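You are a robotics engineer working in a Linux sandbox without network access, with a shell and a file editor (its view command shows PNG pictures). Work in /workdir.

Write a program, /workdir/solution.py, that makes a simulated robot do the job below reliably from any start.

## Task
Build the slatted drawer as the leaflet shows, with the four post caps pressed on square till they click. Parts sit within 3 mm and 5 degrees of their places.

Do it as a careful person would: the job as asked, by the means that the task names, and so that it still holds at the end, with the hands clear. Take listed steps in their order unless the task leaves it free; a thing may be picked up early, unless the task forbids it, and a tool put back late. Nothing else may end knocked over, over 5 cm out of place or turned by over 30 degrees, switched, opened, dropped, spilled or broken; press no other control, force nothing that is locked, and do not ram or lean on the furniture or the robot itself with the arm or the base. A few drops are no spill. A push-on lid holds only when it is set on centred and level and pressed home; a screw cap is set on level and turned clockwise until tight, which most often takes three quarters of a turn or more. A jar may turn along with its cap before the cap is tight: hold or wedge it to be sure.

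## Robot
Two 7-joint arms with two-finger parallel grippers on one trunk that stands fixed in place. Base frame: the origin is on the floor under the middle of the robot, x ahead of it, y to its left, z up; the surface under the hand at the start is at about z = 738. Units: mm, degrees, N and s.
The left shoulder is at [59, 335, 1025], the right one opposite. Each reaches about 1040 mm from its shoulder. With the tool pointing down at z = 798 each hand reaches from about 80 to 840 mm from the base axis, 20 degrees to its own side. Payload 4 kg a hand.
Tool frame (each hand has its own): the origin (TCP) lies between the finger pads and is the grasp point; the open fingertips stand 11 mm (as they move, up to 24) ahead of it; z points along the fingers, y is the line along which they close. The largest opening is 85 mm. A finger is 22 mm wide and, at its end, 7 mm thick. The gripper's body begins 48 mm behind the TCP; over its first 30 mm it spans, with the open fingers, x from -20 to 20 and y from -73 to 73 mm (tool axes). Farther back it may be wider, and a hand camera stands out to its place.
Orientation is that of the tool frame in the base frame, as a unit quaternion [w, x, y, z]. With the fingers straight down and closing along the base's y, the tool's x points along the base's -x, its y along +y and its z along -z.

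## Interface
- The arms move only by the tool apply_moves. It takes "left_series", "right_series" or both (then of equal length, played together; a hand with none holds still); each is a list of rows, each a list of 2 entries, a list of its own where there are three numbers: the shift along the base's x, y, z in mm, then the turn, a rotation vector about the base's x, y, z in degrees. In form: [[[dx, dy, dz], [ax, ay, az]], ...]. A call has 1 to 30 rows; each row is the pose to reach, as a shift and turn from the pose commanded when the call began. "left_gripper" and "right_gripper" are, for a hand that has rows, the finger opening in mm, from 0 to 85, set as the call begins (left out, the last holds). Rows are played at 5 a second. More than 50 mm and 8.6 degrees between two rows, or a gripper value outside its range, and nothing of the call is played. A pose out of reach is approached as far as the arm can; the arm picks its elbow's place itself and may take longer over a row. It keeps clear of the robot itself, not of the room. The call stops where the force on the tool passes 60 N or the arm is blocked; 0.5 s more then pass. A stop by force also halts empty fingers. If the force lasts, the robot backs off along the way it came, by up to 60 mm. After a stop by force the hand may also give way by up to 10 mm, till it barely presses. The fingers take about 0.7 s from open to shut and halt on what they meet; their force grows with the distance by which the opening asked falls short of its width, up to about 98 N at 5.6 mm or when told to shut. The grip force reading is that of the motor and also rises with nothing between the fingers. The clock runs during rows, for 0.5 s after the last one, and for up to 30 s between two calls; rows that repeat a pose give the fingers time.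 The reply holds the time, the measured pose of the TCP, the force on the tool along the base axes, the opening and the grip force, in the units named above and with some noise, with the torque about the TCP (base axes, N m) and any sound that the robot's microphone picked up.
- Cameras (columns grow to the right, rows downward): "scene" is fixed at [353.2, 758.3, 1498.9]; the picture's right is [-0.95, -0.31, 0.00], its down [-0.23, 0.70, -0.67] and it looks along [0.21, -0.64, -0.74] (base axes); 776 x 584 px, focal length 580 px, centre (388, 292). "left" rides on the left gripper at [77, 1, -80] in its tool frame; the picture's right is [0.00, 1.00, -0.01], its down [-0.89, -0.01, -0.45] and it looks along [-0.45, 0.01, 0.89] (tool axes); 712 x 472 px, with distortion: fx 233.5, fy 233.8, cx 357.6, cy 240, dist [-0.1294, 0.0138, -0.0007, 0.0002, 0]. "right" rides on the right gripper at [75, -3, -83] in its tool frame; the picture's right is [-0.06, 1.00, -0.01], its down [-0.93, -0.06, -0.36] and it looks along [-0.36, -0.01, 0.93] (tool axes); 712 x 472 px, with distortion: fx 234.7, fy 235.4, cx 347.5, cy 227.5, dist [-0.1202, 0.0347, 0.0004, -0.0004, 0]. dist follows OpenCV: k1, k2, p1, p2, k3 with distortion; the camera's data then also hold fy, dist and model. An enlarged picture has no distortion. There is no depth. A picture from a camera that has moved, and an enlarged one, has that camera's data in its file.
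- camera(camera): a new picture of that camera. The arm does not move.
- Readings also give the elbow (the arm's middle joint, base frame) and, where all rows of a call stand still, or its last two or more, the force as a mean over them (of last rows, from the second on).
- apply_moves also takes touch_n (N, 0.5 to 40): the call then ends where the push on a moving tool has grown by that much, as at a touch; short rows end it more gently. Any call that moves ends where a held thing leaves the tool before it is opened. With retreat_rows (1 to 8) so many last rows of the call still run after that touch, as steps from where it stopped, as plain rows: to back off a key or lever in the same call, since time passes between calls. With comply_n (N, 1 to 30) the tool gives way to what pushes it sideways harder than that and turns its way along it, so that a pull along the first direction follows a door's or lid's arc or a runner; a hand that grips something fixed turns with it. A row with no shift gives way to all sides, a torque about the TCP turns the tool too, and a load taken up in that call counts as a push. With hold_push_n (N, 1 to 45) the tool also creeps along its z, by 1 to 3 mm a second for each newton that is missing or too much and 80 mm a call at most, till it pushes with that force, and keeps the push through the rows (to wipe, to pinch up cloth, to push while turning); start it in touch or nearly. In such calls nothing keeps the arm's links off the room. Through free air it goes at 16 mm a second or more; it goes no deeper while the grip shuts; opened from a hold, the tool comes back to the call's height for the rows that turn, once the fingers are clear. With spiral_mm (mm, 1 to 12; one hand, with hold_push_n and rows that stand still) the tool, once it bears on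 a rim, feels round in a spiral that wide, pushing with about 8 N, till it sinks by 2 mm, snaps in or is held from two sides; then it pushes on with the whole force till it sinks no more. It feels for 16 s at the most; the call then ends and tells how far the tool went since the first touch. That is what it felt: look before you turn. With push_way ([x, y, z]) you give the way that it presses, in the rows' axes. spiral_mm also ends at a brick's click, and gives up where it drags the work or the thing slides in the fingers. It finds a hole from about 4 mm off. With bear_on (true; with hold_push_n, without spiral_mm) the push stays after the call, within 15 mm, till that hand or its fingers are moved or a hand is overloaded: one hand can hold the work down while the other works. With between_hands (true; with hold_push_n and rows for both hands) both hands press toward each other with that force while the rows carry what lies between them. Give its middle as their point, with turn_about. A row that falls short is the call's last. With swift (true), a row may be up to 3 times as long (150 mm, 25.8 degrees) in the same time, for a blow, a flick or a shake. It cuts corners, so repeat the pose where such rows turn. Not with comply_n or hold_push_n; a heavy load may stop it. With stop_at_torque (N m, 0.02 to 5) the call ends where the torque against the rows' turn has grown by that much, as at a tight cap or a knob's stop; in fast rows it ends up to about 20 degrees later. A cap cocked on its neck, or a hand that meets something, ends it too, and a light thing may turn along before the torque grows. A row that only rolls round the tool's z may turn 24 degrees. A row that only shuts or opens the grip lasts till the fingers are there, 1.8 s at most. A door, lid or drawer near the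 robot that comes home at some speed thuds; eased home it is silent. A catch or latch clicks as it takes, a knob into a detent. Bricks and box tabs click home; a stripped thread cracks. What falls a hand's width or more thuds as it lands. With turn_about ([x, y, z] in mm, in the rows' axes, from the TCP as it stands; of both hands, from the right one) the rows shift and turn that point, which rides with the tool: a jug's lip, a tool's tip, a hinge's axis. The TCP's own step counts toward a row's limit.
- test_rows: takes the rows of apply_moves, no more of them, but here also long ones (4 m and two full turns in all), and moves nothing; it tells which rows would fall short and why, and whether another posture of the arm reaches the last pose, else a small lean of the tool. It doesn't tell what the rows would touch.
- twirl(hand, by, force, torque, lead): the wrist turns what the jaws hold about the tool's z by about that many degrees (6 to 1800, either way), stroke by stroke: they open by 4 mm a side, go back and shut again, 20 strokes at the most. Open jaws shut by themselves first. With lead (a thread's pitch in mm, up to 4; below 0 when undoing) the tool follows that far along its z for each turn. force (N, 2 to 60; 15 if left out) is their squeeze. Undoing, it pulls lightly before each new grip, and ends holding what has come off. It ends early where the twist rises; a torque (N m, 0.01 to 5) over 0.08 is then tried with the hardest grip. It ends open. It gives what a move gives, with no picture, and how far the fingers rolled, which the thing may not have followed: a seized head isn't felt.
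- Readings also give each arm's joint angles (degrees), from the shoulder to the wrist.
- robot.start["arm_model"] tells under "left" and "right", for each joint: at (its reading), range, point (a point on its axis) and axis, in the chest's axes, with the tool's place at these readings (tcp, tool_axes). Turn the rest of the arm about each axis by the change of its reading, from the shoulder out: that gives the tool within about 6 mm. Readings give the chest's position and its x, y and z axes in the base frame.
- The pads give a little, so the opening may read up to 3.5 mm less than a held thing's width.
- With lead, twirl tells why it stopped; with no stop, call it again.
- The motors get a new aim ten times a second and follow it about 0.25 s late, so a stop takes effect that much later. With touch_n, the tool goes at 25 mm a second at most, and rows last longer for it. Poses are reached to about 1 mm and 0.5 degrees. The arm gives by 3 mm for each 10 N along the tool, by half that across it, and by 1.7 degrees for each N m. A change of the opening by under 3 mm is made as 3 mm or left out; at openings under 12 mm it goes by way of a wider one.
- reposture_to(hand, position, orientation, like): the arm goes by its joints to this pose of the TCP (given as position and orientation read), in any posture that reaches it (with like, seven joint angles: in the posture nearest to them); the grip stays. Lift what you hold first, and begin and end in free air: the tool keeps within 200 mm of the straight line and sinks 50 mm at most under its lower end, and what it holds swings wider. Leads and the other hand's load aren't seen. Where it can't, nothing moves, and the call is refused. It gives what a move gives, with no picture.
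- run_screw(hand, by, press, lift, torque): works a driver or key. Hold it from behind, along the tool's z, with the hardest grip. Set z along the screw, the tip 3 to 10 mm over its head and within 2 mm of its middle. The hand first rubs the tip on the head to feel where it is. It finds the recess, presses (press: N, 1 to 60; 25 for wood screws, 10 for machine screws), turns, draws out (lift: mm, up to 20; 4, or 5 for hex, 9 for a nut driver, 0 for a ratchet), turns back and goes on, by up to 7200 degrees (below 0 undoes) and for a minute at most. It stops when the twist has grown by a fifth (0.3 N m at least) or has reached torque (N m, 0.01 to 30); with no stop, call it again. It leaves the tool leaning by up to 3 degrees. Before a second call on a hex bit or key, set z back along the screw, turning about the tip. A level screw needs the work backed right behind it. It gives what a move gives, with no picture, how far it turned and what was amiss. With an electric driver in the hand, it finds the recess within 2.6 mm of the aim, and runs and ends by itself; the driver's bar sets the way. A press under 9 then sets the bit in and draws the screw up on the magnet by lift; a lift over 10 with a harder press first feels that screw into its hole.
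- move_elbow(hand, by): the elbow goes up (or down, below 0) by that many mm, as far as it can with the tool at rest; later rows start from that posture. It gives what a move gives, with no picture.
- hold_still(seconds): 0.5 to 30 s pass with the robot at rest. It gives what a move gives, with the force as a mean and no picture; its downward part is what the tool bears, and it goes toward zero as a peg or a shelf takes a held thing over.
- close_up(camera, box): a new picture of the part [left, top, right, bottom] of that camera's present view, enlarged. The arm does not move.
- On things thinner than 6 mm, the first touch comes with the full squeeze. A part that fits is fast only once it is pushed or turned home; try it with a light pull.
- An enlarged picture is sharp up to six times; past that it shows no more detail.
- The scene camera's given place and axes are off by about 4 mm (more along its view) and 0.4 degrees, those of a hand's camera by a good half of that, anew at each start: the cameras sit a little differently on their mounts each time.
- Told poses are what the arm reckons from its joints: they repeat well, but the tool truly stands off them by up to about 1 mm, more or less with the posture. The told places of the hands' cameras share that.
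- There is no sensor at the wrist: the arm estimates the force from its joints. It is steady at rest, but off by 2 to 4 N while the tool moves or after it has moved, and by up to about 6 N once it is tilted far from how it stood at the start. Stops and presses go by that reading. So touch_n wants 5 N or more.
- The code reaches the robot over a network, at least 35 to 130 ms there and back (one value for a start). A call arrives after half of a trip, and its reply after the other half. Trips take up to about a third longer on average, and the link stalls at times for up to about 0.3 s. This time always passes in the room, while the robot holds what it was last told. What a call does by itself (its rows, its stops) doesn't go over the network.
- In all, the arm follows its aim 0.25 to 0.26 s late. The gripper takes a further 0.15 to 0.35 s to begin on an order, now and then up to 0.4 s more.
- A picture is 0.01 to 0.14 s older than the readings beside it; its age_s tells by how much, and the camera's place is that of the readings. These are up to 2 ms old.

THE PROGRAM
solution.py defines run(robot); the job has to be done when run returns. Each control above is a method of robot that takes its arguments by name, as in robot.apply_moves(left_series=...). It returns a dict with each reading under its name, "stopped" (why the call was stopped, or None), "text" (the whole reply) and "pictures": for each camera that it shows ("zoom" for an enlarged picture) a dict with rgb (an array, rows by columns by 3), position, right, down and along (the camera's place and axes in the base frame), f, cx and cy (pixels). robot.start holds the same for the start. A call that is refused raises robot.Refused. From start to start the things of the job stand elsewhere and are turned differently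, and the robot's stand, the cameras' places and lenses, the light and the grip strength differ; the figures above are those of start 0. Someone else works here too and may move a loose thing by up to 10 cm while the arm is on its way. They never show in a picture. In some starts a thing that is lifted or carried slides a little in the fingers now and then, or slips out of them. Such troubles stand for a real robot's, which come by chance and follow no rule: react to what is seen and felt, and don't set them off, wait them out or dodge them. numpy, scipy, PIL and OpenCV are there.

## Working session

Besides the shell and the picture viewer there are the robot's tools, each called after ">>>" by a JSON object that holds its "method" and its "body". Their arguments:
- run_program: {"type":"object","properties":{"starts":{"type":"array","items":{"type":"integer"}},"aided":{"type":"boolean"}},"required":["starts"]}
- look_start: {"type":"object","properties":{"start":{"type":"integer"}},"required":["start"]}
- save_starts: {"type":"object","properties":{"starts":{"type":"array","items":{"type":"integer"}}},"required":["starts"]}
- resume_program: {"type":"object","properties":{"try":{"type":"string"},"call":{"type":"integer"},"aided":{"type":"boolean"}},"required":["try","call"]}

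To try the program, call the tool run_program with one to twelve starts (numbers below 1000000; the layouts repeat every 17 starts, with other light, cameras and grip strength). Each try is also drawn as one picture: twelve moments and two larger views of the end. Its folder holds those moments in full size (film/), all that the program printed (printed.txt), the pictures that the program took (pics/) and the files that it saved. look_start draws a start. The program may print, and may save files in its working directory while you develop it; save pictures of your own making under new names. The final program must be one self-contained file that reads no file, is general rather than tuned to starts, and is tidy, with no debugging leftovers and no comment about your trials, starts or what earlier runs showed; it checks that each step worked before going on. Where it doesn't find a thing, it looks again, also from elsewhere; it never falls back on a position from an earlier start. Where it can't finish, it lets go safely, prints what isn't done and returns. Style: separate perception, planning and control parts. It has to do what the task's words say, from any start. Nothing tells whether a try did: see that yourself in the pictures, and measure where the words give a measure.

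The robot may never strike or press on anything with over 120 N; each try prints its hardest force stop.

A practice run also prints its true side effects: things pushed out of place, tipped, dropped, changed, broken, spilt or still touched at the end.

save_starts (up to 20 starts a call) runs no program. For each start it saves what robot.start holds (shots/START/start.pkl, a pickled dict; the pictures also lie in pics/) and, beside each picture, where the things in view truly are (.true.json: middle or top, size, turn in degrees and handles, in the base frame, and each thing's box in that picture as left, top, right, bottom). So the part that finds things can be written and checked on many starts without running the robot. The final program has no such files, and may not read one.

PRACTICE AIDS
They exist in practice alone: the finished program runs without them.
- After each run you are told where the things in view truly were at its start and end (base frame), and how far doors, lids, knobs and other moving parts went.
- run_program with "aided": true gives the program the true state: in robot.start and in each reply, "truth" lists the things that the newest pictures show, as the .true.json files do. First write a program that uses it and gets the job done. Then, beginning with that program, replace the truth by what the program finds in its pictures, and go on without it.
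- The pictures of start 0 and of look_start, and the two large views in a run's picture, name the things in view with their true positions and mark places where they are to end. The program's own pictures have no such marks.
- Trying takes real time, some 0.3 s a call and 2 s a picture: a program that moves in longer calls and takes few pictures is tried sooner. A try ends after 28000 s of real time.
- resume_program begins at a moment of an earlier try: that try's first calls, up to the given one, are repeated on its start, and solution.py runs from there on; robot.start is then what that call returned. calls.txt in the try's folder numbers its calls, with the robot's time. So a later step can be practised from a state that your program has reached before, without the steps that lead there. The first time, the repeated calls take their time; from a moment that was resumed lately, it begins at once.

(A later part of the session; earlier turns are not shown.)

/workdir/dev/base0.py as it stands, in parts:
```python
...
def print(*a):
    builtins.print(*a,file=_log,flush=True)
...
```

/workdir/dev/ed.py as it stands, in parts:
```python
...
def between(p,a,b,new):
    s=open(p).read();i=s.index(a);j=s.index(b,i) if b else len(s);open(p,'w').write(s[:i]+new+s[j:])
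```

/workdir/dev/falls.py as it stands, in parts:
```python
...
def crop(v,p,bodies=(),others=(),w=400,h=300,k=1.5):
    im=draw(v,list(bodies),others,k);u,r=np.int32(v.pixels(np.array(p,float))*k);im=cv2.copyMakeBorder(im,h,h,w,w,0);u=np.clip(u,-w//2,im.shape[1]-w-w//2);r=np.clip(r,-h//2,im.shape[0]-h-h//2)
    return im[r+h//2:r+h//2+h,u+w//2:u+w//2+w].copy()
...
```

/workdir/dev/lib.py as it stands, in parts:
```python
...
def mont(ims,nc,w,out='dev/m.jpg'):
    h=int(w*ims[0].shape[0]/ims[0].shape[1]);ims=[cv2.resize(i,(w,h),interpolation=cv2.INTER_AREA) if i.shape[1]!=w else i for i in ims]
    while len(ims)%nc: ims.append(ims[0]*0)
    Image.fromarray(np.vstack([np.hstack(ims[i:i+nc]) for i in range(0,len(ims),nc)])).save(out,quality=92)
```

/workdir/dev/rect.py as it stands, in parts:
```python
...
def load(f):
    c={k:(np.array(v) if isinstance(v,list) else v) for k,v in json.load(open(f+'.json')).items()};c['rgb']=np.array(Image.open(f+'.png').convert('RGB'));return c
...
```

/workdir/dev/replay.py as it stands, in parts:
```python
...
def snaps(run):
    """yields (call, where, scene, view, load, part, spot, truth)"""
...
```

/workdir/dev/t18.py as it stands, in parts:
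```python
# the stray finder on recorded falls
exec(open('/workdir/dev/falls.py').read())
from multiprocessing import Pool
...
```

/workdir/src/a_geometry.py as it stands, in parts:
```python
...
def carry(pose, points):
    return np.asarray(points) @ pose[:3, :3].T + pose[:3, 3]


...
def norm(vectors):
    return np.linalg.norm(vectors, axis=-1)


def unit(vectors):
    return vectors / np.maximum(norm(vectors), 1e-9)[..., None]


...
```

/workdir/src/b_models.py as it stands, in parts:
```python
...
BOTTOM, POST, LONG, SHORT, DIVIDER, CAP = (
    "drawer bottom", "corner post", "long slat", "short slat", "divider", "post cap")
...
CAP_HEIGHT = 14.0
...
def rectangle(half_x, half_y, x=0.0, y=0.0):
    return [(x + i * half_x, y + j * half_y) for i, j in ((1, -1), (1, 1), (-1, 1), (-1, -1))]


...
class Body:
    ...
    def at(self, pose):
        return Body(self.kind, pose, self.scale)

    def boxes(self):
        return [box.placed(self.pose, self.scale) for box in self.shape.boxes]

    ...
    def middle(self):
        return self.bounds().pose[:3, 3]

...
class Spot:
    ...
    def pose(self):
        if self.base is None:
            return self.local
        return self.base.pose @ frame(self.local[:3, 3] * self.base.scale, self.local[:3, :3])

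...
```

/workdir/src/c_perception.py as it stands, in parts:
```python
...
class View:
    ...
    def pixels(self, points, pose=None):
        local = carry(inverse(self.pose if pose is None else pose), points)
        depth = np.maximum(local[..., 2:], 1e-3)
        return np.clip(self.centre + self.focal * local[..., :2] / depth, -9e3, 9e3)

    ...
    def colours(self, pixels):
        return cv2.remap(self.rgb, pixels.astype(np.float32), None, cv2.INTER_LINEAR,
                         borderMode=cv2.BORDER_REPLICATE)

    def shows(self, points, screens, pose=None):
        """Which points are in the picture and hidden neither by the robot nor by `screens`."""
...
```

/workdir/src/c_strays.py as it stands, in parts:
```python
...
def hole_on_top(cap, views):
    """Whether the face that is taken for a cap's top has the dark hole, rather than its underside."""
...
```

```bash
cd /workdir && cat src/c_perception.py
```

```text
# ======================================================================================
# Perception
# ======================================================================================

TABLE_AREA = ((170, -780), (1010, 840))
MAP_CELL = 2.0


def ramp(value, zero, one):
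    return np.clip((value - zero) / (one - zero), 0, 1)


def likeness(rgb, material):
    """How much colours look like a material, from 0 to 1, whatever the exposure."""
    log = np.log(rgb + 5)
    red, yellow = log[..., 0] - log[..., 1], log[..., 1] - log[..., 2]
    if material == "wood":
        return ramp(yellow, 0.15, 0.3) * ramp(red, -0.15, 0) * ramp(yellow - red, -0.12, 0.05)
    if material == "red":
        return ramp(red, 0.06, 0.22) * ramp(red + yellow, 0.15, 0.35) * ramp(1.5 * red - yellow, -0.7, -0.05)
    if material == "pale":
        return ramp(red + yellow, 0.1, 0.3)
    if material == "brown":
        return ramp(red + yellow, 0.25, 0.5)
    if material == "green":
        return ramp(red, -0.1, -0.3) * ramp(yellow, 0.02, 0.15)
    if material == "drab":
        return ramp(red, 0.42, 0.28) * ramp(yellow, 0.5, 0.33)
    if material == "black":
        return ramp(red + yellow, -0.2, -0.05) * likeness(rgb, "drab")
    if material == "table":
        return ramp(red + yellow, 0.3, 0.1) * ramp(yellow, 0.25, 0.1)
    return ramp(red + yellow, -0.15, -0.02) * ramp(red + yellow, 0.6, 0.4)


def camera_pose(picture):
    axes = np.column_stack([picture[name] for name in ("right", "down", "along")])
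    return frame(picture["position"], Rotation.from_matrix(axes).as_matrix())


@dataclass(eq=False)
class Mount:
    """How a hand's camera really sits, relative to the place that is told."""
    correction: np.ndarray = field(default_factory=lambda: np.eye(4))


class View:
    """An undistorted picture from a hand's camera; `blinds` are the robot's parts in its way."""

    def __init__(self, picture, mount, blinds):
        self.rgb = cv2.GaussianBlur(np.asarray(picture["rgb"], np.float32), (0, 0), 0.6)
        self.told = camera_pose(picture)
        self.focal = picture["f"]
        self.centre = np.array([picture["cx"], picture["cy"]]) - 0.5
        self.size = np.array(self.rgb.shape[1::-1])
        self.mount, self.blinds = mount, blinds
        self._free = None

    @property
    def pose(self):
        return self.told @ self.mount.correction

    def pixels(self, points, pose=None):
        local = carry(inverse(self.pose if pose is None else pose), points)
        depth = np.maximum(local[..., 2:], 1e-3)
        return np.clip(self.centre + self.focal * local[..., :2] / depth, -9e3, 9e3)

    def at_height(self, pixels, heights):
        """Where the sight lines through `pixels` come down to `heights`."""
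        pose, flat = self.pose, (pixels - self.centre) / self.focal
        rays = flat @ pose[:3, :2].T + pose[:3, 2]
        return pose[:3, 3] + rays * ((heights - pose[2, 3]) / np.minimum(rays[..., 2], -0.01))[..., None]

    def colours(self, pixels):
        return cv2.remap(self.rgb, pixels.astype(np.float32), None, cv2.INTER_LINEAR,
                         borderMode=cv2.BORDER_REPLICATE)

    def shows(self, points, screens, pose=None):
        """Which points are in the picture and hidden neither by the robot nor by `screens`."""
        pose = self.pose if pose is None else pose
        pixels = self.pixels(points, pose)
        seen = np.all((pixels > 4) & (pixels < self.size - 5), axis=-1)
        for box in self.blinds:
            seen[seen] = ~box.hides(pose[:3, 3], points[seen], 1.0)
        for box in screens:
            seen[seen] = ~box.hides(pose[:3, 3], points[seen], -0.3)
        return seen

    def free(self, pixels):
        """1 where pixels show the room, fading to 0 at the fingers and the picture's border."""
        if self._free is None:
            grid = np.stack(np.meshgrid(*(np.arange(0, n, 8) for n in self.size)), axis=-1)
            rays = np.dstack([(grid - self.centre) / self.focal, np.ones(grid.shape[:2])])
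            seen = self.shows(carry(self.pose, 400 * rays), []).astype(np.float32)
            self._free = cv2.erode(seen, np.ones((3, 3)))
        return cv2.remap(self._free, (pixels / 8).astype(np.float32), None, cv2.INTER_LINEAR)


# ---- Fitting models to the edges in pictures -----------------------------------------

def edge_points(bodies, spacing):
    """Points along the bodies' edges: place, direction, face normals, radius, length, material."""
    rows, materials = [], []
    for body in bodies:
        rotation = body.pose[:3, :3]
        for edge in body.shape.edges:
            length = norm(edge.end - edge.start) - 3
            count = int(np.ceil(length / spacing))
            way = unit(edge.end - edge.start)
            places = edge.start + np.outer(1.5 + (np.arange(count) + 0.5) * length / count, way)
            rest = [*rotation @ way, *rotation @ edge.normals[0], *rotation @ edge.normals[1],
                    edge.radius, length / count]
            rows.append(np.hstack([carry(body.pose, places * body.scale), np.tile(rest, (count, 1))]))
            materials += [body.shape.material] * count
    return np.vstack(rows), np.array(materials)


def edge_profiles(view, pose, samples, screens, taps):
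    """Scans a picture across the visible model edges, at the offsets `taps`.

    Returns, for each sample: its place, the direction of the scan, the length of edge that it
    stands for, the size of a pixel there, and the edge strength at each tap.
    """
    rows, materials = samples
    eye = pose[:3, 3]
    sight = unit(eye - rows[:, :3])
    facing = np.stack([(rows[:, 6:9] * sight).sum(1), (rows[:, 9:12] * sight).sum(1)])
    keep = (facing.max(0) > 0.03) & (norm(np.cross(rows[:, 3:6], sight)) > 0.12)
    keep[keep] = view.shows(rows[keep, :3], screens, pose)
    if keep.sum() < 4:
        return None
    rows, materials, sight = rows[keep], materials[keep], sight[keep]
    crease = facing.min(0)[keep] > 0.03
    along, corner, radius = rows[:, 3:6], rows[:, 6:9] + rows[:, 9:12], rows[:, 12:13]
    across = np.cross(along, sight)
    length = rows[:, 13] * norm(across) * np.where(crease & (radius[:, 0] > 0), 0.35, 1)
    across = unit(across) * np.where((across * corner).sum(1) < 0, -1, 1)[:, None]
    places = rows[:, :3] + radius * (np.where(crease[:, None], unit(corner), across) - corner)

    pixel = 1 / norm(view.pixels(places + across, pose) - view.pixels(places, pose))
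    scan = places[:, None] + taps[:, None] * across[:, None]
    stride = along[:, None] * np.clip(2 * pixel, 0.5, 1.2)[:, None, None]
    rgb = sum(view.colours(view.pixels(scan + k * stride, pose)) for k in (-1, 0, 1)) / 3
    step = taps[1] - taps[0]
    blur = max(np.median(pixel), 0.22) / step
    rgb = cv2.GaussianBlur(rgb, (0, 1), 0.7 * blur)
    level = cv2.GaussianBlur(rgb.mean(axis=2), (0, 1), 8 * blur) + 20
    contrast = norm(np.gradient(rgb, axis=1)) * 2 * blur / level
    inside = np.roll(rgb, int(np.ceil(2 * blur)), axis=1)
    for material in set(materials):
        own = materials == material
        like = cv2.GaussianBlur(likeness(inside[own], material), (0, 1), 2 * blur)
        contrast[own] *= ramp(like, -0.08, 0.45)
    return places, across, length, pixel, contrast / (contrast + 0.2)


@dataclass
class Scan:
    """Edge strengths across model edges, and how the unknowns shift those edges."""
    slopes: np.ndarray
    length: np.ndarray
    pixel: np.ndarray
    strength: np.ndarray
    taps: np.ndarray

    def best_on_grid(self, reach):
        """The shift and turn, within `reach`, that lays most of the model on edges."""
        lever = np.percentile(np.abs(self.slopes[:, :6]), 95, axis=0)
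        stride = max(1.0, np.median(self.pixel))
        ticks = [np.linspace(-r, r, 2 * min(int(np.ceil(r * arm / stride)), 10) + 1)
                 for r, arm in zip(reach, lever)]
        grid = np.stack(np.meshgrid(*ticks), axis=-1).reshape(-1, 6)
        step = self.taps[1] - self.taps[0]
        some = np.unique(np.linspace(0, len(self.length) - 1, 500).astype(int))
        wide = cv2.dilate(self.strength[some], np.ones((1, int(stride / step) | 1)))
        wide = cv2.GaussianBlur(wide, (0, 1), 0.3 * stride / step)
        index = np.rint((grid @ self.slopes[some, :6].T - self.taps[0]) / step).astype(int)
        score = wide[np.arange(len(some)), np.clip(index, 0, len(self.taps) - 1)] @ self.length[some]
        return grid[np.argmax(score * (1 - 0.02 * norm(grid / np.maximum(reach, 1e-6))))]

    def nearest_edges(self, expected, width):
        """Offset and strength of the likeliest edge near each sample's expected offset."""
        s, row = self.strength, np.arange(len(self.length))
        peaks = s[:, 1:-1] * ((s[:, 1:-1] >= s[:, :-2]) & (s[:, 1:-1] > s[:, 2:]))
        near = np.exp(-0.5 * ((self.taps[1:-1] - expected[:, None]) / width[:, None]) ** 2)
        k = np.argmax(peaks * near, axis=1) + 1
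        bend = np.minimum(s[row, k - 1] - 2 * s[row, k] + s[row, k + 1], -1e-6)
        fine = np.clip(0.5 * (s[row, k - 1] - s[row, k + 1]) / bend, -0.5, 0.5)
        return self.taps[k] + fine * (self.taps[1] - self.taps[0]), peaks[row, k - 1]

    def solve(self, so_far, prior):
        """Robust least squares. Returns the unknowns' change and spread, and the edges' support."""
        change, tolerance = np.zeros(len(prior)), np.maximum(0.55, self.pixel)
        scaled = self.slopes * prior
        for widen in (2.5, 2.0, 1.5, 1.0, 1.0):
            expected = self.slopes @ change
            offset, strength = self.nearest_edges(expected, widen * tolerance)
            miss = np.abs(offset - expected) / (widen * tolerance)
            weight = (ramp(strength, 0.1, 0.6) * np.clip(1 - (miss / 2) ** 2, 0, 1) ** 2
                      * self.length / 25 / (0.35 * tolerance) ** 2)
            spread = np.linalg.inv((scaled.T * weight) @ scaled + np.eye(len(prior)))
            change = prior * (spread @ ((scaled.T * weight) @ offset - so_far / prior))
        found = ramp(strength, 0.1, 0.3) * ramp(miss, 1.6, 0.8)
        supports = [np.average(found, weights=self.length * share + 1e-9)
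                    for share in (1, self.slopes[:, 0] ** 2, self.slopes[:, 1] ** 2)]
        return change, prior * np.sqrt(np.diag(spread)), supports


@dataclass
class Fit:
    """`motion` takes the bodies to where they are seen.

    `support` is the share of their edges that was found, `firmness` the same share among the
    edges that pin down the less certain of x and y.
    """
    motion: np.ndarray
    growth: float = 1.0
    support: float = 0.0
    firmness: float = 0.0
    spread: np.ndarray = field(default_factory=lambda: np.full(6, np.inf))
    corrections: dict = field(default_factory=dict)

    @property
    def sound(self):
        return self.support > 0.5 and self.firmness > 0.35


def twist(values):
    return frame(values[:3], turn(values[3:6]))


def twist_slopes(pose, places, across):
    """How far edges shift for each mm along and each degree about the axes of `pose`."""
    rotation = pose[:3, :3]
    return np.hstack([across @ rotation,
                      np.radians(np.cross(places - pose[:3, 3], across) @ rotation)])


def fit(bodies, views, sigma, reach=None, others=(), pivot=None, growth=0.0, mounts=()):
    """Moves `bodies`, as one, onto their edges in `views`.

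    `sigma` is the doubt in their pose and `reach` the range that is searched, both as shifts
    and turns in the frame `pivot`. `others` may hide them. With `growth`, their size is fitted
    too, and so are the corrections of the cameras in `mounts`.
    """
    pivot = bodies[0].pose if pivot is None else pivot
    wobble = 0.4 if len(views) > 1 else 0.0
    prior = np.maximum(1e-6, [*sigma, growth, *([2.5] * 3 + [0.3] * 3) * len(mounts),
                              *[wobble] * (3 * len(views))])
    unknowns = np.zeros(len(prior))
    of_mount = {mount: slice(7 + 6 * i, 13 + 6 * i) for i, mount in enumerate(mounts)}
    first = 7 + 6 * len(mounts)
    of_view = [slice(first + 3 * i, first + 3 * i + 3) for i in range(len(views))]
    spacing = np.clip(max(norm(body.bounds().half) for body in bodies) / 25, 1.5, 6)
    near = [box for other in others if norm(other.middle() - bodies[0].middle()) < 330
            for box in other.boxes()]

    def scan(span):
        motion = pivot @ twist(unknowns) @ inverse(pivot)
        moved = [Body(b.kind, motion @ b.pose, b.scale * (1 + unknowns[6])) for b in bodies]
        samples = edge_points(moved, spacing)
        screens = [box for body in moved for box in body.boxes()] + near
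        step = np.clip(0.6 * min(norm(view.pose[:3, 3] - moved[0].middle()) / view.focal
                                 for view in views), max(0.15, span / 70), 0.7)
        taps, parts = np.arange(-span, span, step), []
        for view, own in zip(views, of_view):
            mount = of_mount.get(view.mount)
            pose = shifted(view.pose @ twist(unknowns[mount]) if mount else view.pose, unknowns[own])
            profiles = edge_profiles(view, pose, samples, screens, taps)
            if profiles:
                places, across = profiles[:2]
                slopes = np.zeros((len(places), len(prior)))
                slopes[:, :6] = twist_slopes(shifted(pivot, pivot[:3, :3] @ unknowns[:3]), places, across)
                slopes[:, 6] = ((places - moved[0].pose[:3, 3]) * across).sum(1)
                slopes[:, own] = -across
                if mount:
                    slopes[:, mount] = -twist_slopes(pose, places, across)
                parts.append((slopes, *profiles[2:]))
        return Scan(*map(np.concatenate, zip(*parts)), taps) if parts else None

    if reach is not None:
        lever = max(norm(body.bounds().corners() - pivot[:3, 3]).max() for body in bodies)
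        coarse = scan(4 + norm(reach[:3]) + lever * np.radians(norm(reach[3:])))
        if coarse:
            unknowns[:6] = coarse.best_on_grid(np.array(reach, float))
    for _ in range(4):
        fine = scan(7.0)
        if fine is None:
            return Fit(np.eye(4))
        change, spread, supports = fine.solve(unknowns, prior)
        unknowns += change
        if np.abs(fine.slopes @ change).max() < 0.7:
            break
    return Fit(pivot @ twist(unknowns) @ inverse(pivot), 1 + unknowns[6],
               supports[0], min(supports), spread[:6],
               {mount: mount.correction @ twist(unknowns[own]) for mount, own in of_mount.items()})


def fit_resting(bodies, views, others, shift=6.0, yaw=4.0, height=0.7, **options):
    """Fits bodies that can only have slid and turned on what they stand on."""
    pivot = upright(*bodies[0].middle(), yaw_of(bodies[0].pose))
    return fit(bodies, views, (shift, shift, height, 0.1, 0.1, yaw),
               (shift, shift, height if height > 2 else 0, 0, 0, yaw), others, pivot, **options)


def shift_in_fingers(part, pads, view):
    """How a held part lies otherwise than was thought, as far as the hand's own camera can tell.

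    Returns that motion, and whether a board also seems to have sunk or swung about the `pads`.
    """
    if part.kind not in BOARDS:
        result = fit([part], [view], (0.25, 0.3, 8, 0.2, 0.2, 0.2), (0, 0, 15, 0, 0, 0), (), pads)
        DEBUG("  load", part.kind, round(result.support, 2), TWIST(inverse(pads) @ result.motion @ pads), np.round(result.spread[::2], 1), SHOW([view], [part], result.motion), CHECK(part.at(result.motion @ part.pose), pads))
        return result.motion if result.support > 0.4 else np.eye(4), False
    result = fit([part], [view], (1, 0.5, 6, 0.5, 4, 0.5), (0, 0, 12, 0, 0, 0), (), pads)
    local = inverse(pads) @ result.motion @ pads
    shift, swing = local[:3, 3], turn_vector(local[:3, :3])
    DEBUG("  load", part.kind, round(result.support, 2), TWIST(local))
    if result.support < 0.7:
        return np.eye(4), True
    kept = frame(shift * Y, turn(swing * (X + Z) / 2))
    return pads @ kept @ inverse(pads), abs(swing[1]) > 3.5 or abs(shift[2]) > 9


def slide_in_fingers(board, pads, views):
    """The motion by which a held board has sunk and swung about the `pads`, seen from the side."""
    pivot, guesses = frame(pads, board.pose[:3, :3]), []
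    for swing in range(-40, 41, 8):
        start = frame(rotation=turn(swing * Y))
        guess = board.at(pivot @ start @ inverse(pivot) @ board.pose)
        result = fit([guess], views, (2, 2, 8, 1, 6, 1), (4, 0, 18, 0, 4, 0), (), pivot)
        guesses.append((result.support, inverse(pivot) @ result.motion @ pivot @ start))
    support, local = max(guesses, key=lambda guess: guess[0])
    DEBUG("  side view", np.round([guess[0] for guess in guesses], 2), TWIST(local))
    if support < 0.5:
        return np.eye(4)
    swing = turn_vector(local[:3, :3])[1]
    # What is left of the other shifts and turns is the two arms' disagreement.
    kept = frame(local[:3, 3] * (X + Z), turn(swing * Y)) if abs(swing) > 1.2 else frame(local[:3, 3] * Z)
    return pivot @ kept @ inverse(pivot)


def groove_turn(post, views, others):
    """The quarter turn that lays the model's grooves on the notches in the post's top.

    Returns that turn and how clearly it beats the next best.
    """
    patch = np.array([(x, y, 0) for x in (-1.5, 0, 1.5) for y in (-2, 0, 2)])
    quarters = [turn(90 * k * Z) for k in range(4)]
    spots = np.array([(patch + (9.5, y, POST_HEIGHT)) @ q.T for y in (0, 9.3) for q in quarters])
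    spots = carry(post.pose, spots * post.scale)
    stud = Box.spanning((-4.7, 4.7), (-4.7, 4.7), (POST_HEIGHT, POST_HEIGHT + STUD))
    screens = [stud.placed(post.pose, post.scale)] + [other.bounds() for other in others]
    total, weights = np.zeros(4), np.full(4, 1e-6)
    for view in views:
        seen = view.shows(spots, screens)
        if seen[4:].sum() >= len(patch):
            log = np.log(view.colours(view.pixels(spots)) + 10)
            unlike = np.minimum(norm(log[:4] - np.median(log[4:][seen[4:]], axis=0)), 1.0)
            sharp = (view.focal / norm(view.pose[:3, 3] - spots[0, 0])) ** 2
            total += sharp * (unlike * seen[:4]).sum(1)
            weights += sharp * seen[:4].sum(1)
    notch = (total + 0.4e-6) / weights
    pairs = notch + np.roll(notch, -1)
    return 90 * np.argmax(pairs), np.diff(np.sort(pairs))[-1]


# ---- Finding things on the table -----------------------------------------------------

def plan_map(views, height, area, cue, tall=False):
    """A cue's value over the plane at `height`, from the views that look most steeply on it.

    The flanks of `tall` things look like their tops, so for those all views have to agree.
    """
    xs, ys = (np.arange(low, high, MAP_CELL) for low, high in zip(*area))
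    cells = np.stack([*np.meshgrid(xs, ys, indexing="ij"), np.full((len(xs), len(ys)), height)], -1)
    total, weights, agreed = np.zeros(cells.shape[:2]), np.full(cells.shape[:2], 1e-6), 1.0
    for view in views:
        pixels, sight = view.pixels(cells), view.pose[:3, 3] - cells
        free, steep = view.free(pixels), sight[..., 2] ** 2 / (sight ** 2).sum(-1)
        if free.any():
            value = cue(view.colours(pixels), view)
            total += free * steep ** 5 * value
            weights += free * steep ** 5
            if tall:
                solid = cv2.morphologyEx(value, cv2.MORPH_CLOSE, np.ones((7, 7)))
                agreed *= 1 - 0.5 * free * ramp(steep, 0.15, 0.4) * (1 - solid)
    if tall:
        agreed *= 0.3 + 0.7 * ramp(weights, 0, 0.1)
    return (agreed * total / weights).astype(np.float32), cells


def cue_for(material):
    """What tells a material from its surroundings on a plan map."""
    def cue(rgb, view):
        some = view.rgb[::6, ::6].reshape(-1, 3)
        table = some[(likeness(some, "table") > 0.9) & (some[:, 2] > 40)]
        ratio = np.log((rgb + 5) / (np.median(table if len(table) > 50 else some, axis=0) + 5))
        red, blue = ratio[..., 0], ratio[..., 2]
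        if material == "black":
            return likeness(rgb, "drab") * (ramp(blue, 0.8, -1) + ramp(red - blue, 0, 0.6)) / 2
        if material == "white":
            return likeness(rgb, material) * ramp(red, 0.1, 0.45)
        if material == "wood":
            return likeness(rgb, material) * ramp(red, -0.4, 0.9)
        return likeness(rgb, material)
    return cue


def footprint_kernel(half, yaw):
    """Weighs a turned rectangle against a border along its sides and its ends."""
    slack = max(0.0, 0.25 * (half[1] - 30))
    border = 9 + 2 * slack
    count = int((norm(half) + border) / MAP_CELL) + 2
    cells = np.stack(np.meshgrid(*[np.arange(-count, count + 1) * MAP_CELL] * 2, indexing="ij"), -1)
    beyond = np.abs(cells @ turn(yaw * Z)[:2, :2]) - half
    within = ramp(beyond, MAP_CELL / 2, -MAP_CELL / 2)
    beside = ramp(beyond, border + MAP_CELL, border) - ramp(beyond - slack, MAP_CELL / 2, -MAP_CELL / 2)
    zones = (within[..., 0] * within[..., 1], within[..., 0] * beside[..., 1],
             beside[..., 0] * within[..., 1])
    ends = 0.5 if half[0] < 2 * half[1] else 0.25
    return sum(share * zone / zone.sum() for share, zone in zip((1, ends - 1, -ends), zones))


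def footprint_peaks(values, cells, half, count, allowed=True):
    """The likeliest places and yaws of a rectangle on a plan map, best first."""
    period = 90 if np.isclose(*half) else 180
    yaws = np.arange(0, period, np.clip(np.degrees(max(3.5, half[1] / 12) / half[0]), 2, 10))
    best, best_yaw = np.full(values.shape, -np.inf, np.float32), np.zeros(values.shape)
    for yaw in yaws:
        score = cv2.filter2D(values, -1, footprint_kernel(half, yaw).astype(np.float32),
                             borderType=cv2.BORDER_REPLICATE)
        best_yaw[score > best] = yaw
        best = np.maximum(best, score)
    best = np.where(allowed, best, -np.inf)
    for _ in range(count):
        at = np.unravel_index(np.argmax(best), best.shape)
        if best[at] < 0.08:
            return
        yield cells[at], best_yaw[at]
        local = (cells - cells[at])[..., :2] @ turn(best_yaw[at] * Z)[:2, :2]
        best[np.all(np.abs(local) < half + 8, axis=-1)] = -np.inf


def within(outline, places):
    """How far places lie inside a convex, anticlockwise outline."""
    sides = unit(np.roll(outline, -1, axis=0) - outline)
    inward = np.column_stack([-sides[:, 1], sides[:, 0]])
    return (places[..., :2] @ inward.T - (outline * inward).sum(1)).min(axis=-1)


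def find_table(views, height, inside):
    """The outline of the table top that surrounds the place `inside`."""
    values, cells = plan_map(views, height, TABLE_AREA, lambda rgb, view: likeness(rgb, "table"))
    solid = cv2.morphologyEx(np.uint8(cv2.blur(values, (7, 7)) > 0.5), cv2.MORPH_OPEN, np.ones((11, 11)))
    labels = cv2.connectedComponents(solid)[1]
    around = np.unique(labels[(norm(cells[..., :2] - inside[:2]) < 300) & (labels > 0)])
    if not len(around):
        return np.array(rectangle(*np.ptp(TABLE_AREA, axis=0) / 2, *np.mean(TABLE_AREA, axis=0)))
    return cv2.convexHull(np.float32(cells[np.isin(labels, around)][:, :2]))[:, 0]


def find(model, views, known, count, outline):
    """Finds up to `count` bodies that stand as `model` does within `outline`, besides the `known`."""
    half = model.bounds().half[:2]
    crest = {POST: STUD, LONG: EAR, SHORT: EAR}.get(model.kind, 0) * model.scale
    values, cells = plan_map(views, model.top() - crest, TABLE_AREA, cue_for(model.shape.material),
                             model.kind in (POST, DIVIDER))
    allowed = within(outline, cells) > 0
    for other in known:
        allowed &= other.bounds().distance(cells - 2 * Z) > 3
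    least, plenty = (0.68, 0.8) if model.kind == CAP else (0.55, 0.68)
    found = {}
    for place, yaw in footprint_peaks(values, cells, half, 30 if model.kind == CAP else 2 * count + 10, allowed):
        for flip in (0, 90, 180, 270) if model.kind == POST else (0,):
            body = model.at(upright(*place[:2], 0, yaw + flip) @ model.pose)
            rivals = [other for other in found if other.bounds().distance(body.middle()) < 10]
            others = [other for other in (*known, *found) if other not in rivals]
            result = fit_resting([body], views, others, 6, min(25, 350 / half[0]))
            merit = result.support - 0.15 * result.spread[:2].max()
            DEBUG("find", model.kind, np.round(place), round(yaw + flip), round(result.support, 2), round(result.firmness, 2), np.round(result.spread[:2], 1))
            if merit > max([least] + [found[other] for other in rivals]):
                found = {other: found[other] for other in found if other not in rivals}
                found[body.at(result.motion @ body.pose)] = merit
        if sum(merit > plenty for merit in found.values()) >= count:
            break
    return sorted(found, key=found.get, reverse=True)[:count]


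def find_bottom(views, table, scale, height_doubt, growth):
    """Finds the drawer bottom; its height and size are fitted within the given doubts."""
    values, cells = plan_map(views, table + PLATE * scale, TABLE_AREA,
                             lambda rgb, view: likeness(rgb, "wood"))
    best, best_support = None, 0.45
    for place, yaw in footprint_peaks(values, cells, scale * np.array([130, 85]), 3):
        for size in np.unique(scale + growth * np.array([-1, -0.5, 0, 0.5, 1])):
            body = Body(BOTTOM, upright(*place, yaw), size)
            result = fit_resting([body], views, (), 12, 3, height_doubt, growth=growth)
            if result.support > best_support:
                best = Body(BOTTOM, result.motion @ body.pose, size * result.growth)
                best_support = result.support
        if best_support > 0.6:
            break
    return best


def find_leaflet(views, table):
    """Finds the leaflet by its lower edge, where white paper meets the table."""
    values, cells = plan_map(views, table + 3, ((500, -600), (1200, 700)), cue_for("white"))
    ticks = np.arange(-125, 126) * MAP_CELL
    grid = np.stack(np.meshgrid(ticks, ticks, indexing="ij"), -1)
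    guesses = []
    for yaw in range(-45, 46, 3):
        back, aside = np.moveaxis(grid @ turn(yaw * Z)[:2, :2], -1, 0)
        paper = (back > 0) & (back < 14) & (np.abs(aside) < 195)
        before = (back < 0) & (back > -14) & (np.abs(aside) < 195)
        beside = (back > 0) & (back < 14) & (np.abs(np.abs(aside) - 230) < 15)
        kernel = paper / paper.sum() - 0.7 * before / before.sum() - 0.3 * beside / beside.sum()
        score = cv2.filter2D(values, -1, kernel.astype(np.float32), borderType=cv2.BORDER_REPLICATE)
        at = np.unravel_index(np.argmax(score), score.shape)
        guesses.append((score[at], upright(*cells[at], yaw)))
    score, pose = max(guesses, key=lambda guess: guess[0])
    pose = pose @ frame(rotation=turn(-LEAFLET_SLOPE * Y))
    fits = [(fit([Body(LEAFLET, pose, size)], views, (6, 20, 6, 2, 3, 2), (3, 20, 3, 0, 0, 0), growth=0.02), size)
            for size in (0.94, 0.97, 1.0, 1.03, 1.06)]
    result, size = max(fits, key=lambda pair: pair[0].support)
    DEBUG("leaflet", round(float(score), 2), np.round([f.support for f, _ in fits], 2), round(size * result.growth, 2), round(angle_between((result.motion @ pose)[:3, 2], Z), 1))
    return Body(LEAFLET, result.motion @ pose, size * result.growth) if score > 0.3 else None
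```

```bash
cd /workdir && cat dev/replay.py dev/lib.py dev/falls.py dev/ed.py; grep -nE "hole|admit|stray|level|HANDOVER|TROUBLE|pick up|close in" runs/016_start1/log.txt | tail -50 | cut -c1-170
```

```text
# usage: replay.py RUN [call numbers to draw,...]  -> re-runs src against the taped replies
exec(open('/workdir/dev/lib.py').read())
_t=open('/workdir/dev/tail.py').read();exec(_t[:_t.index('_run = run')])
def load_tape(run):
    T=[];f=open(f'/workdir/runs/{run}/tape.pkl','rb')
    while True:
        try: T.append(pickle.load(f))
        except EOFError: return T
def decode(r):
    r=dict(r);r['pictures']={k:dict(p,rgb=cv2.imdecode(p['rgb'],1)) for k,p in r['pictures'].items()};return r
class End(BaseException): pass
class Fake:
    class Refused(Exception): pass
    def __init__(s,run): s.T=load_tape(run);s.start=decode(s.T[0][2]);s.i=0;_state['n']=0;s.stop=len(s.T)-1
    def __getattr__(s,name):
        def call(**kw):
            s.i+=1
            if s.i>s.stop: raise End('tape ended')
            n,k,r=s.T[s.i]
            if n!=name: raise End(f'diverged at {s.i}: {n} vs {name}')
            if isinstance(r,str): raise s.Refused(r)
            note(n,k,r);return decode(r)
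        return call
IMS=[];WANT=set()
def SHOW(views,bodies,motion,screens=()):
    if _state['n'] in WANT:
        for v in views[:2]:
            K=float(os.environ.get('K',1));bb=[b.at(motion@b.pose) for b in bodies];im=draw(v,bb,screens,K)
            if K>1:
                u,w=np.int32(np.array(eval(os.environ.get('C','(356,200)')))*K);im=im[max(w-237,0):,max(u-356,0):]
            c=np.zeros((475,712,3),'u1');im=im[:475,:712];c[:im.shape[0],:im.shape[1]]=im;cv2.putText(c,'%d %s'%(_state['n'],bodies[0].kind),(5,20),0,.7,(255,0,0),2);IMS.append(c)
    return ''
_log=sys.stdout if os.environ.get('V') or sys.argv[0].endswith('replay.py') else open(os.devnull,'w')
if sys.argv[0].endswith('replay.py'):
    R=Fake(sys.argv[1]);WANT=set(eval(sys.argv[2]+',')) if len(sys.argv)>2 else set()
    if WANT: R.stop=max(WANT)
    B=Builder(R)
    try: B.build()
    except (End,Trouble) as e: print('END',e)
    if IMS: mont(IMS,min(len(IMS),3 if len(IMS)!=4 else 2),600 if len(IMS)>4 else 712)
def mkview(r,c,tool,gap):
    v=View(decode(r)['pictures']['zoom'],Mount(c),[b.placed(tool) for b in finger_boxes(gap)]);v.tool=tool;return v
def snaps(run):
    """yields (call, where, scene, view, load, part, spot, truth)"""
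    from types import SimpleNamespace as NS
    for i,(n,k,r) in enumerate(load_tape(run)):
        if n!='close_up' or isinstance(r,str) or not r.get('snap') or k['camera']=='scene': continue
        s=r['snap'];S=Scene();S.table,S.scale,S.outline=s['table'],s['scale'],s['outline'];S.bodies=[Body(*b[:3]) for b in s['bodies']]
        sp=lambda t:t and Spot(t[0],None if t[1] is None else S.bodies[t[1]],t[2],t[3])
        for b,t in zip(S.bodies,s['bodies']):
            b.spot=sp(t[3])
            if t[4]: S.built[b.spot]=b
            if b.kind==BOTTOM: S.bottom=b
        c,l,tool,gap=s['hands'][k['camera']];_state['truth']=r.get('truth') or [];_state['n']=i
        yield NS(i=i,where=s['where'],S=S,side=k['camera'],tool=tool,mk=lambda r=r,c=c,tool=tool,gap=gap:mkview(r,c,tool,gap),gap=gap,load=l and Body(*l,S.scale),part=None if s['part'] is None else S.bodies[s['part']],spot=sp(s['spot']),truth=r.get('truth'),raw=s)
import glob,sys,pickle,time,os
def DEBUG(*a):
    if os.environ.get('V'): print('   ',*a)
for f in sorted(glob.glob('/workdir/src/*.py')): exec(compile(open(f).read(),f,'exec'))
from PIL import Image
def draw(view,bodies,others=(),k=1):
    im=cv2.resize((255*(view.rgb/255)**.8).astype('u1'),None,fx=k,fy=k,interpolation=cv2.INTER_CUBIC)
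    if not bodies: return im
    rows,_=edge_points(bodies,2.0);sight=unit(view.pose[:3,3]-rows[:,:3])
    ok=np.maximum((rows[:,6:9]*sight).sum(1),(rows[:,9:12]*sight).sum(1))>0
    P=rows[ok,:3];P=P[view.shows(P,[b for o in [*bodies,*others] for b in o.boxes()])]
    for u,v in ((view.pixels(P)+.5)*k-.5).round().astype(int): im[v,u]=(0,255,255)
    return im
def mont(ims,nc,w,out='dev/m.jpg'):
    h=int(w*ims[0].shape[0]/ims[0].shape[1]);ims=[cv2.resize(i,(w,h),interpolation=cv2.INTER_AREA) if i.shape[1]!=w else i for i in ims]
    while len(ims)%nc: ims.append(ims[0]*0)
    Image.fromarray(np.vstack([np.hstack(ims[i:i+nc]) for i in range(0,len(ims),nc)])).save(out,quality=92)
# the last survey of a run, with the true places of the parts that the scene doesn't know
exec(open('/workdir/dev/replay.py').read())
def fall_case(run,first=False):
    blocks=[]
    for s in snaps(run):
        if s.where[0]=='survey' and 'get_bearings' not in s.where:
            if not blocks or len(blocks[-1])==16: blocks.append([])
            blocks[-1].append(s)
    if not blocks: return None
    ss=blocks[first if first is not False else -1];S=ss[0].S;views=[s.mk() for s in ss];T=ss[-1].truth;_state['truth']=T
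    for b in S.bodies:
        if b.spot and b.base and b.base.kind!=BOTTOM: b.pose[2,3]=S.table+REST_HEIGHT[b.kind]*S.scale
    lost=[t for t in T if t['name'] in KIT and not any(b.kind==t['name'] and norm(b.middle()-t['centre'])<8 for b in S.bodies)]
    return S,views,lost
def crop(v,p,bodies=(),others=(),w=400,h=300,k=1.5):
    im=draw(v,list(bodies),others,k);u,r=np.int32(v.pixels(np.array(p,float))*k);im=cv2.copyMakeBorder(im,h,h,w,w,0);u=np.clip(u,-w//2,im.shape[1]-w-w//2);r=np.clip(r,-h//2,im.shape[0]-h-h//2)
    return im[r+h//2:r+h//2+h,u+w//2:u+w//2+w].copy()
def bestview(views,p):
    p=np.array(p,float);return min(views,key=lambda v:norm(v.pose[:2,3]-p[:2])+1000*(1-v.shows(p+np.array([[0,0,0],[50,0,0],[-50,0,0],[0,50,0],[0,-50,0]]),[]).mean()))
def sub(p,*pairs):
    s=open(p).read()
    for a,b in zip(pairs[::2],pairs[1::2]):
        assert s.count(a)==1,(p,a,s.count(a));s=s.replace(a,b)
    open(p,'w').write(s)
def between(p,a,b,new):
    s=open(p).read();i=s.index(a);j=s.index(b,i) if b else len(s);open(p,'w').write(s[:i]+new+s[j:])
74: 66  128.1 TROUBLE INDUCED fall of a corner post at 9/19
143:101  168.0   hole [0.   0.15]
144:101  168.0   hole [0.   0.15]
145:101  168.0   hole [-0.01  0.15]
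146:101  168.0   hole [0.   0.15]
169:101  168.0   stray corner post 0.27 90 err(-0.2 0.0 -0.3, 179.9 tilt 90)
170:110  199.4   stray corner post 0.22 90 err(-0.2 -0.1 1.2, -40.3 tilt 90)
172:110  199.4   level [0.93 0.92]
173:110  199.4   admit corner post 0.92 90 err(-0.2 -0.0 0.7, 0.1 tilt 90)
174:110  199.4   pick up corner post right 0.5 legs 1 width 24 lean 0 41
175:115  216.5   close in corner post 0.98 [0.2 -0.4 0.9 | -0.1 -0.4 -0.0] err(-0.1 -0.1 -0.7, 0.1 tilt 90) err(0.0 -0.5 0.3, 0.1 tilt 90) 
177:119  223.5 HANDOVER corner post right [623. -20. 975.] 90
178:125  239.0   close in corner post 0.81 [0.2 1.9 2.0 | -0.4 -0.0 -0.1] err(-0.4 -2.0 -1.7, -60.7 tilt 55) err(-0.2 0.2 0.3, -60.5 tilt 55) 
251:238  464.7 TROUBLE INDUCED fall of a short slat at 14/19
279:273  505.1   hole [0.   0.15]
280:273  505.1   hole [-0.01  0.15]
281:273  505.1   hole [-0.    0.15]
282:273  505.1   hole [0.01 0.15]
305:273  505.1   stray short slat 0.63 92 err(0.6 0.1 -0.1, -0.4 tilt 90)
306:273  505.1   stray short slat 0.04 20 at(520 -106 772, -85)
307:282  535.2   stray short slat 0.56 90 err(0.2 -0.3 1.4, -0.6 tilt 90)
308:282  535.2   level [0.94 0.95]
309:282  535.2   admit short slat 0.95 90 err(0.3 -0.3 0.3, -0.5 tilt 90)
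310:282  535.2   pick up short slat left 2.1 legs 1 width 35 lean 0 5
311:286  546.5   close in short slat 1.0 [0.5 -0.0 -0.5 | -0.3 -1.6 -0.1] err(0.3 0.3 -0.3, -0.5 tilt 90) err(0.2 0.3 0.1, -0.4 tilt 90) 
313:290  553.5 HANDOVER short slat left [ 643.   -9. 1011.] 90
314:296  567.6   close in short slat 0.94 [-0.5 0.5 1.7 | 1.3 -1.0 -0.9] err(-0.7 -0.2 -0.5, -0.7 tilt 110) err(-1.6 -0.2 1.0, -1.0 tilt 110) 
401:435  864.0 TROUBLE INDUCED fall of a post cap at 2/9
453:471  906.0   hole [0.   0.15]
454:471  906.0   hole [-0.    0.15]
455:471  906.0   hole [-0.    0.15]
478:471  906.0   stray post cap 0.54 90 err(0.4 0.1 0.6, 0.6 tilt 90)
479:471  906.0   stray post cap 0.07 89 at(767 -170 746, -1)
480:480  932.2   stray post cap 0.57 90 err(-0.1 -0.0 2.4, 12.3 tilt 90)
481:480  932.2   hole [ 0.15 -0.48]
482:480  932.2   level [0.98 0.96]
483:480  932.2   admit post cap 0.96 90 err(0.0 -0.1 0.5, 17.7 tilt 90)
484:480  932.2   pick up post cap left 0.6 legs 1 width 28 lean 0 21
485:485  945.2   close in post cap 1.0 [-1.0 0.0 0.9 | -0.2 1.0 -0.4] err(0.1 -0.1 -0.5, 17.7 tilt 90) err(-0.7 0.0 0.4, -13.5 tilt 90) 
487:489  952.3 HANDOVER post cap left [520.  -6. 992.] 90
488:494  962.0   close in post cap 1.0 [-0.5 -0.4 0.5 | 0.2 0.4 -0.2] err(-0.4 0.2 0.2, -0.2 tilt 134) err(-0.7 -0.3 0.7, 0.1 tilt 134) 
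561:624 1214.1 TROUBLE a post cap does not go in
582:659 1254.5   hole [-0.    0.15]
583:659 1254.5   hole [0.   0.15]
584:659 1254.5   hole [-0.01  0.15]
678:783 1498.4 TROUBLE a post cap does not go in
699:818 1539.7   hole [-0.    0.15]
700:818 1539.7   hole [-0.    0.15]
701:818 1539.7   hole [-0.    0.15]
795:944 1787.0 TROUBLE a post cap does not go in
```

```bash
cd /workdir && cat > dev/t20.py <<'E'
exec(open('/workdir/dev/falls.py').read())
ims=[]
for s in snaps('016_start1'):
    if 472<=s.i<=505:
        v=s.mk();T=[t for t in s.truth if t['name']==CAP and t['tilt']>20]
        p=T[0]['centre'] if T else carry(s.tool,10*Z)
        im=crop(v,p,w=300,h=240,k=3 if s.i<483 else 1);cv2.putText(im,'%d %s %s'%(s.i,s.where[0],T[0]['tilt'] if T else ''),(5,20),0,.6,(255,0,0),2);ims.append(im)
mont(ims,4,300)
E
OMP_NUM_THREADS=1 python3 dev/t20.py; sed -n 488,510p runs/016_start1/log.txt | cut -c1-170
```

```text
494  962.0   close in post cap 1.0 [-0.5 -0.4 0.5 | 0.2 0.4 -0.2] err(-0.4 0.2 0.2, -0.2 tilt 134) err(-0.7 -0.3 0.7, 0.1 tilt 134) 
497  967.4   gripped 28.1 28.0 47.0 [-0.9, -2.2, -1.8]
499  970.5 TRANSFER post cap right tilt 0 cost 3.7 seat [-116.   71.   91.]
502  976.7   load post cap 0.98 [0.1 -0.1 0.5 | 0.0 0.0 -0.0] [0.2 0.4 0.2]  err(-0.6 -0.6 0.9, -0.1 tilt 179)
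502  976.7   track drawer bottom 0.88 0.87 [0.3 -0.0 -0.7 | 0.0 -0.2 -0.0] [0.1 0.1 0.2] 
504  980.2   sunk post cap (0, 0) [1.5, 2.3, 3.2] to 7.1 [1.2 0.2] [-0.3, -0.5, -2.1]
505  981.5   sunk post cap (0, 0) [1.5, 2.3, 3.2] to 7.1 [0.9 0. ] [-0.4, -1.1, -1.2]
507  986.7   sunk post cap (0, 0) [2.3, 3.2] to 6.9 [0.5 0.2] [0.3, 0.0, -0.3]
509  991.9   sunk post cap (0, 0) [3.2] to 7.4 [0.3 0.3] [-0.4, -0.1, -0.9]
511  997.1   sunk post cap (0, 0) [] to 7.1 [0.6 0.6] [-0.9, 0.8, -1.9]
515 1001.2   load post cap 0.98 [0.0 0.1 -0.4 | -0.0 0.0 -0.0] [0.2 0.4 0.2]  err(-0.2 0.1 0.8, 0.1 tilt 179)
515 1001.2   track drawer bottom 0.89 0.87 [0.2 -0.0 -1.4 | -0.1 -0.1 0.3] [0.1 0.1 0.2] 
517 1004.6   sunk post cap (0, 0) [1.5, 2.3, 3.2] to 7.4 [0.3 0. ] [-1.4, -0.8, -0.9]
518 1005.9   sunk post cap (0, 0) [1.5, 2.3, 3.2] to 7.5 [-0.1 -0.2] [-0.5, -0.8, -1.9]
520 1011.1   sunk post cap (0, 0) [2.3, 3.2] to 7.4 [0.6 0.5] [-0.7, 0.5, -2.9]
522 1016.4   sunk post cap (0, 0) [3.2] to 7.3 [0.2 0. ] [0.2, -0.2, -2.3]
524 1021.7   sunk post cap (0, 0) [] to 7.9 [0.4 0.3] [0.3, 0.0, -0.7]
527 1024.5   load post cap 0.96 [0.1 -0.1 0.7 | 0.0 0.0 -0.0] [0.2 0.4 0.2]  err(-0.2 0.2 0.8, 0.2 tilt 179)
527 1024.5   track drawer bottom 0.88 0.87 [-0.1 0.2 -2.2 | -0.1 0.0 -0.3] [0.1 0.1 0.2] 
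529 1028.0   sunk post cap (1.5, 0) [1.5, 2.3, 3.2] to 7.1 [0.2 0. ] [-0.5, 0.6, -0.9]
530 1029.3   sunk post cap (1.5, 0) [1.5, 2.3, 3.2] to 7.1 [0.1 0.2] [-0.5, 0.7, -1.2]
532 1034.5   sunk post cap (1.5, 0) [2.3, 3.2] to 7.1 [0.3 0.4] [-0.1, 0.5, -1.9]
534 1039.8   sunk post cap (1.5, 0) [3.2] to 7.2 [-0.2  0.1] [-0.4, 0.4, -2.3]
```

View /workdir/dev/m.jpg

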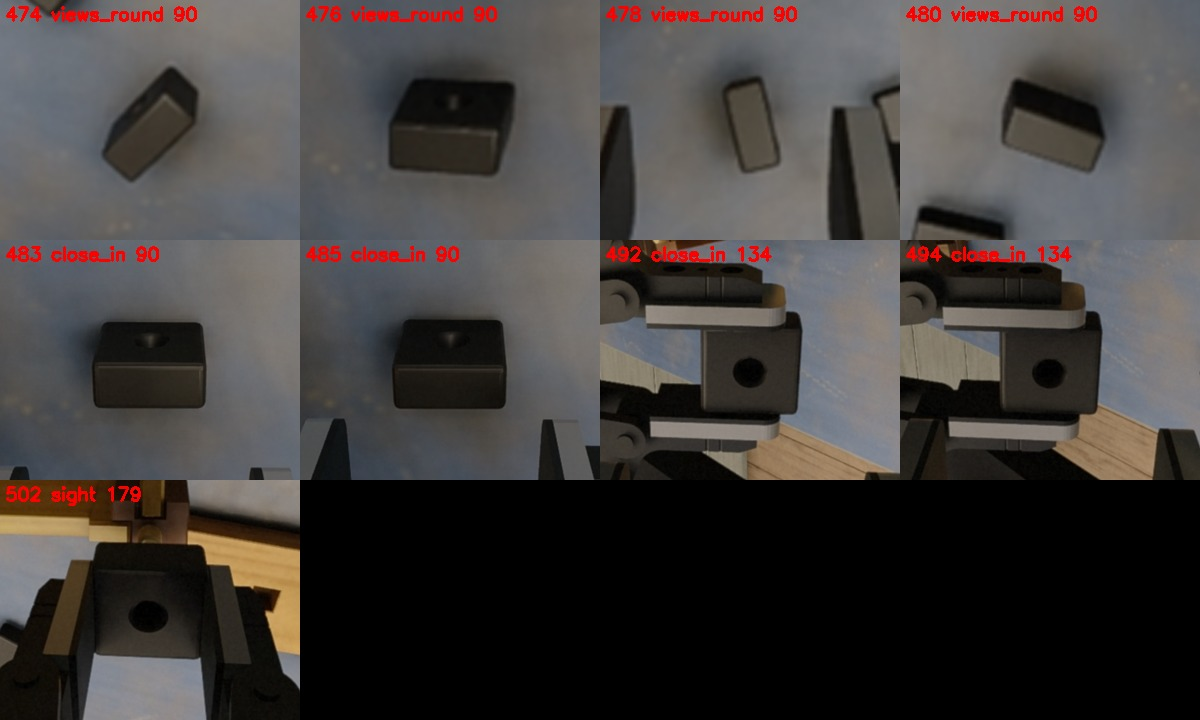

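```bash
cd /workdir && cat > /tmp/e.py <<'E'
exec(open('/workdir/dev/ed.py').read())
between('src/c_strays.py','def hole_on_top','def find_strays','''def hole_on_top(cap, views):
    """Whether the face that is taken for a cap's top has the hole, rather than its underside."""
    inside = [(x, y) for x in (-2.5, 0, 2.5) for y in (-2.5, 0, 2.5)]
    unevenness = []
    for level in (CAP_HEIGHT + 0.5, -0.5):
        spots = carry(cap.pose, cap.scale * np.array([[(x, y, level) for x, y in rectangle(6, 6) + inside]]))
        contrasts = []
        for view in views:
            sight = unit(view.pose[:3, 3] - spots[0, 0])
            if abs(sight @ cap.pose[:3, 2]) > 0.35 and view.shows(spots, cap.boxes()).all():
                shades = np.log(view.colours(view.pixels(spots))[0].mean(axis=1) + 5)
                contrasts.append(np.abs(shades[4:] - shades[:4].mean()).mean())
        unevenness.append(np.median(contrasts) if contrasts else 0.12)
    DEBUG("  hole", np.round(unevenness, 2))
    return unevenness[0] > unevenness[1]


''')
E
python3 /tmp/e.py; cat > dev/t21.py <<'E'
exec(open('/workdir/dev/falls.py').read())
vals={}
cur=[None]
def DEBUG(*a):
    if a[0]=='  hole': vals.setdefault(cur[0],[]).append(a[1])
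for run in sorted(glob.glob('runs/01[3-6]*')):
  if not os.path.exists(run+'/tape.pkl'): continue
  for s in snaps(run[5:]):
    if s.where[0]=='sight' and s.load.kind==CAP:
        b=s.load.at(s.tool@s.load.pose);T=[t for t in s.truth if t['name']==CAP and norm(b.middle()-t['centre'])<9]
        cur[0]=('sight',T[0]['tilt']>90 if T else None);hole_on_top(b,[s.mk()])
    if s.where[0]=='seize' and s.part.kind==CAP:
        cur[0]='seize';hole_on_top(s.part,[s.mk()])
    if s.where[0]=='close_in' and s.part and s.part.kind==CAP:
        cur[0]=(run,s.i);hole_on_top(s.part,[s.mk()]);cap=s.part
ss=[s for s in snaps('016_start1') if 472<=s.i<=483];cap=ss[-1].part
for s in ss: cur[0]=s.i;hole_on_top(cap,[s.mk()])
for k,v in vals.items(): v=np.array(v);print(k,len(v),v.min(0),np.median(v,0),v.max(0))
E
OMP_NUM_THREADS=1 python3 dev/t21.py; ls runs | tr '\n' ' '
```

```text
seize 64 [0.02 0.12] [0.05 0.12] [0.14 0.12]
('sight', False) 24 [0.04 0.12] [0.12 0.12] [0.25 0.12]
('sight', None) 25 [0.07 0.12] [0.15 0.12] [0.37 0.12]
('runs/016_start1', 483) 1 [0.42 0.12] [0.42 0.12] [0.42 0.12]
('runs/016_start1', 485) 1 [0.51 0.12] [0.51 0.12] [0.51 0.12]
('sight', True) 30 [0.81 0.12] [0.995 0.12 ] [1.42 0.12]
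474 1 [0.12 0.12] [0.12 0.12] [0.12 0.12]
476 1 [0.2  0.12] [0.2  0.12] [0.2  0.12]
478 1 [0.12 0.12] [0.12 0.12] [0.12 0.12]
480 1 [0.12 0.12] [0.12 0.12] [0.12 0.12]
483 1 [0.42 0.12] [0.42 0.12] [0.42 0.12]
002_start12 002_start4 004_start0 005_start12 006_start0 006_start11 006_start13 006_start15 006_start2 006_start6 006_start7 007_start12 007_start4 008_start1 008_start12 008_start4 009_start1 009_start12 009_start16 010_start16 011_start0 011_start1 011_start10 011_start13 011_start2 011_start3 011_start4 011_start5 011_start6 011_start7 011_start8 011_start9 012_start13 012_start2 012_start4 013_start13 013_start2 013_start4 014_start102 014_start104 014_start106 014_start107 014_start108 014_start109 014_start111 014_start113 014_start114 014_start116 014_start117 014_start118 015_start0 015_start1 015_start10 015_start11 015_start12 015_start14 015_start3 015_start4 015_start6 015_start7 015_start8 015_start9 016_start0 016_start1 016_start3 016_start4 
```

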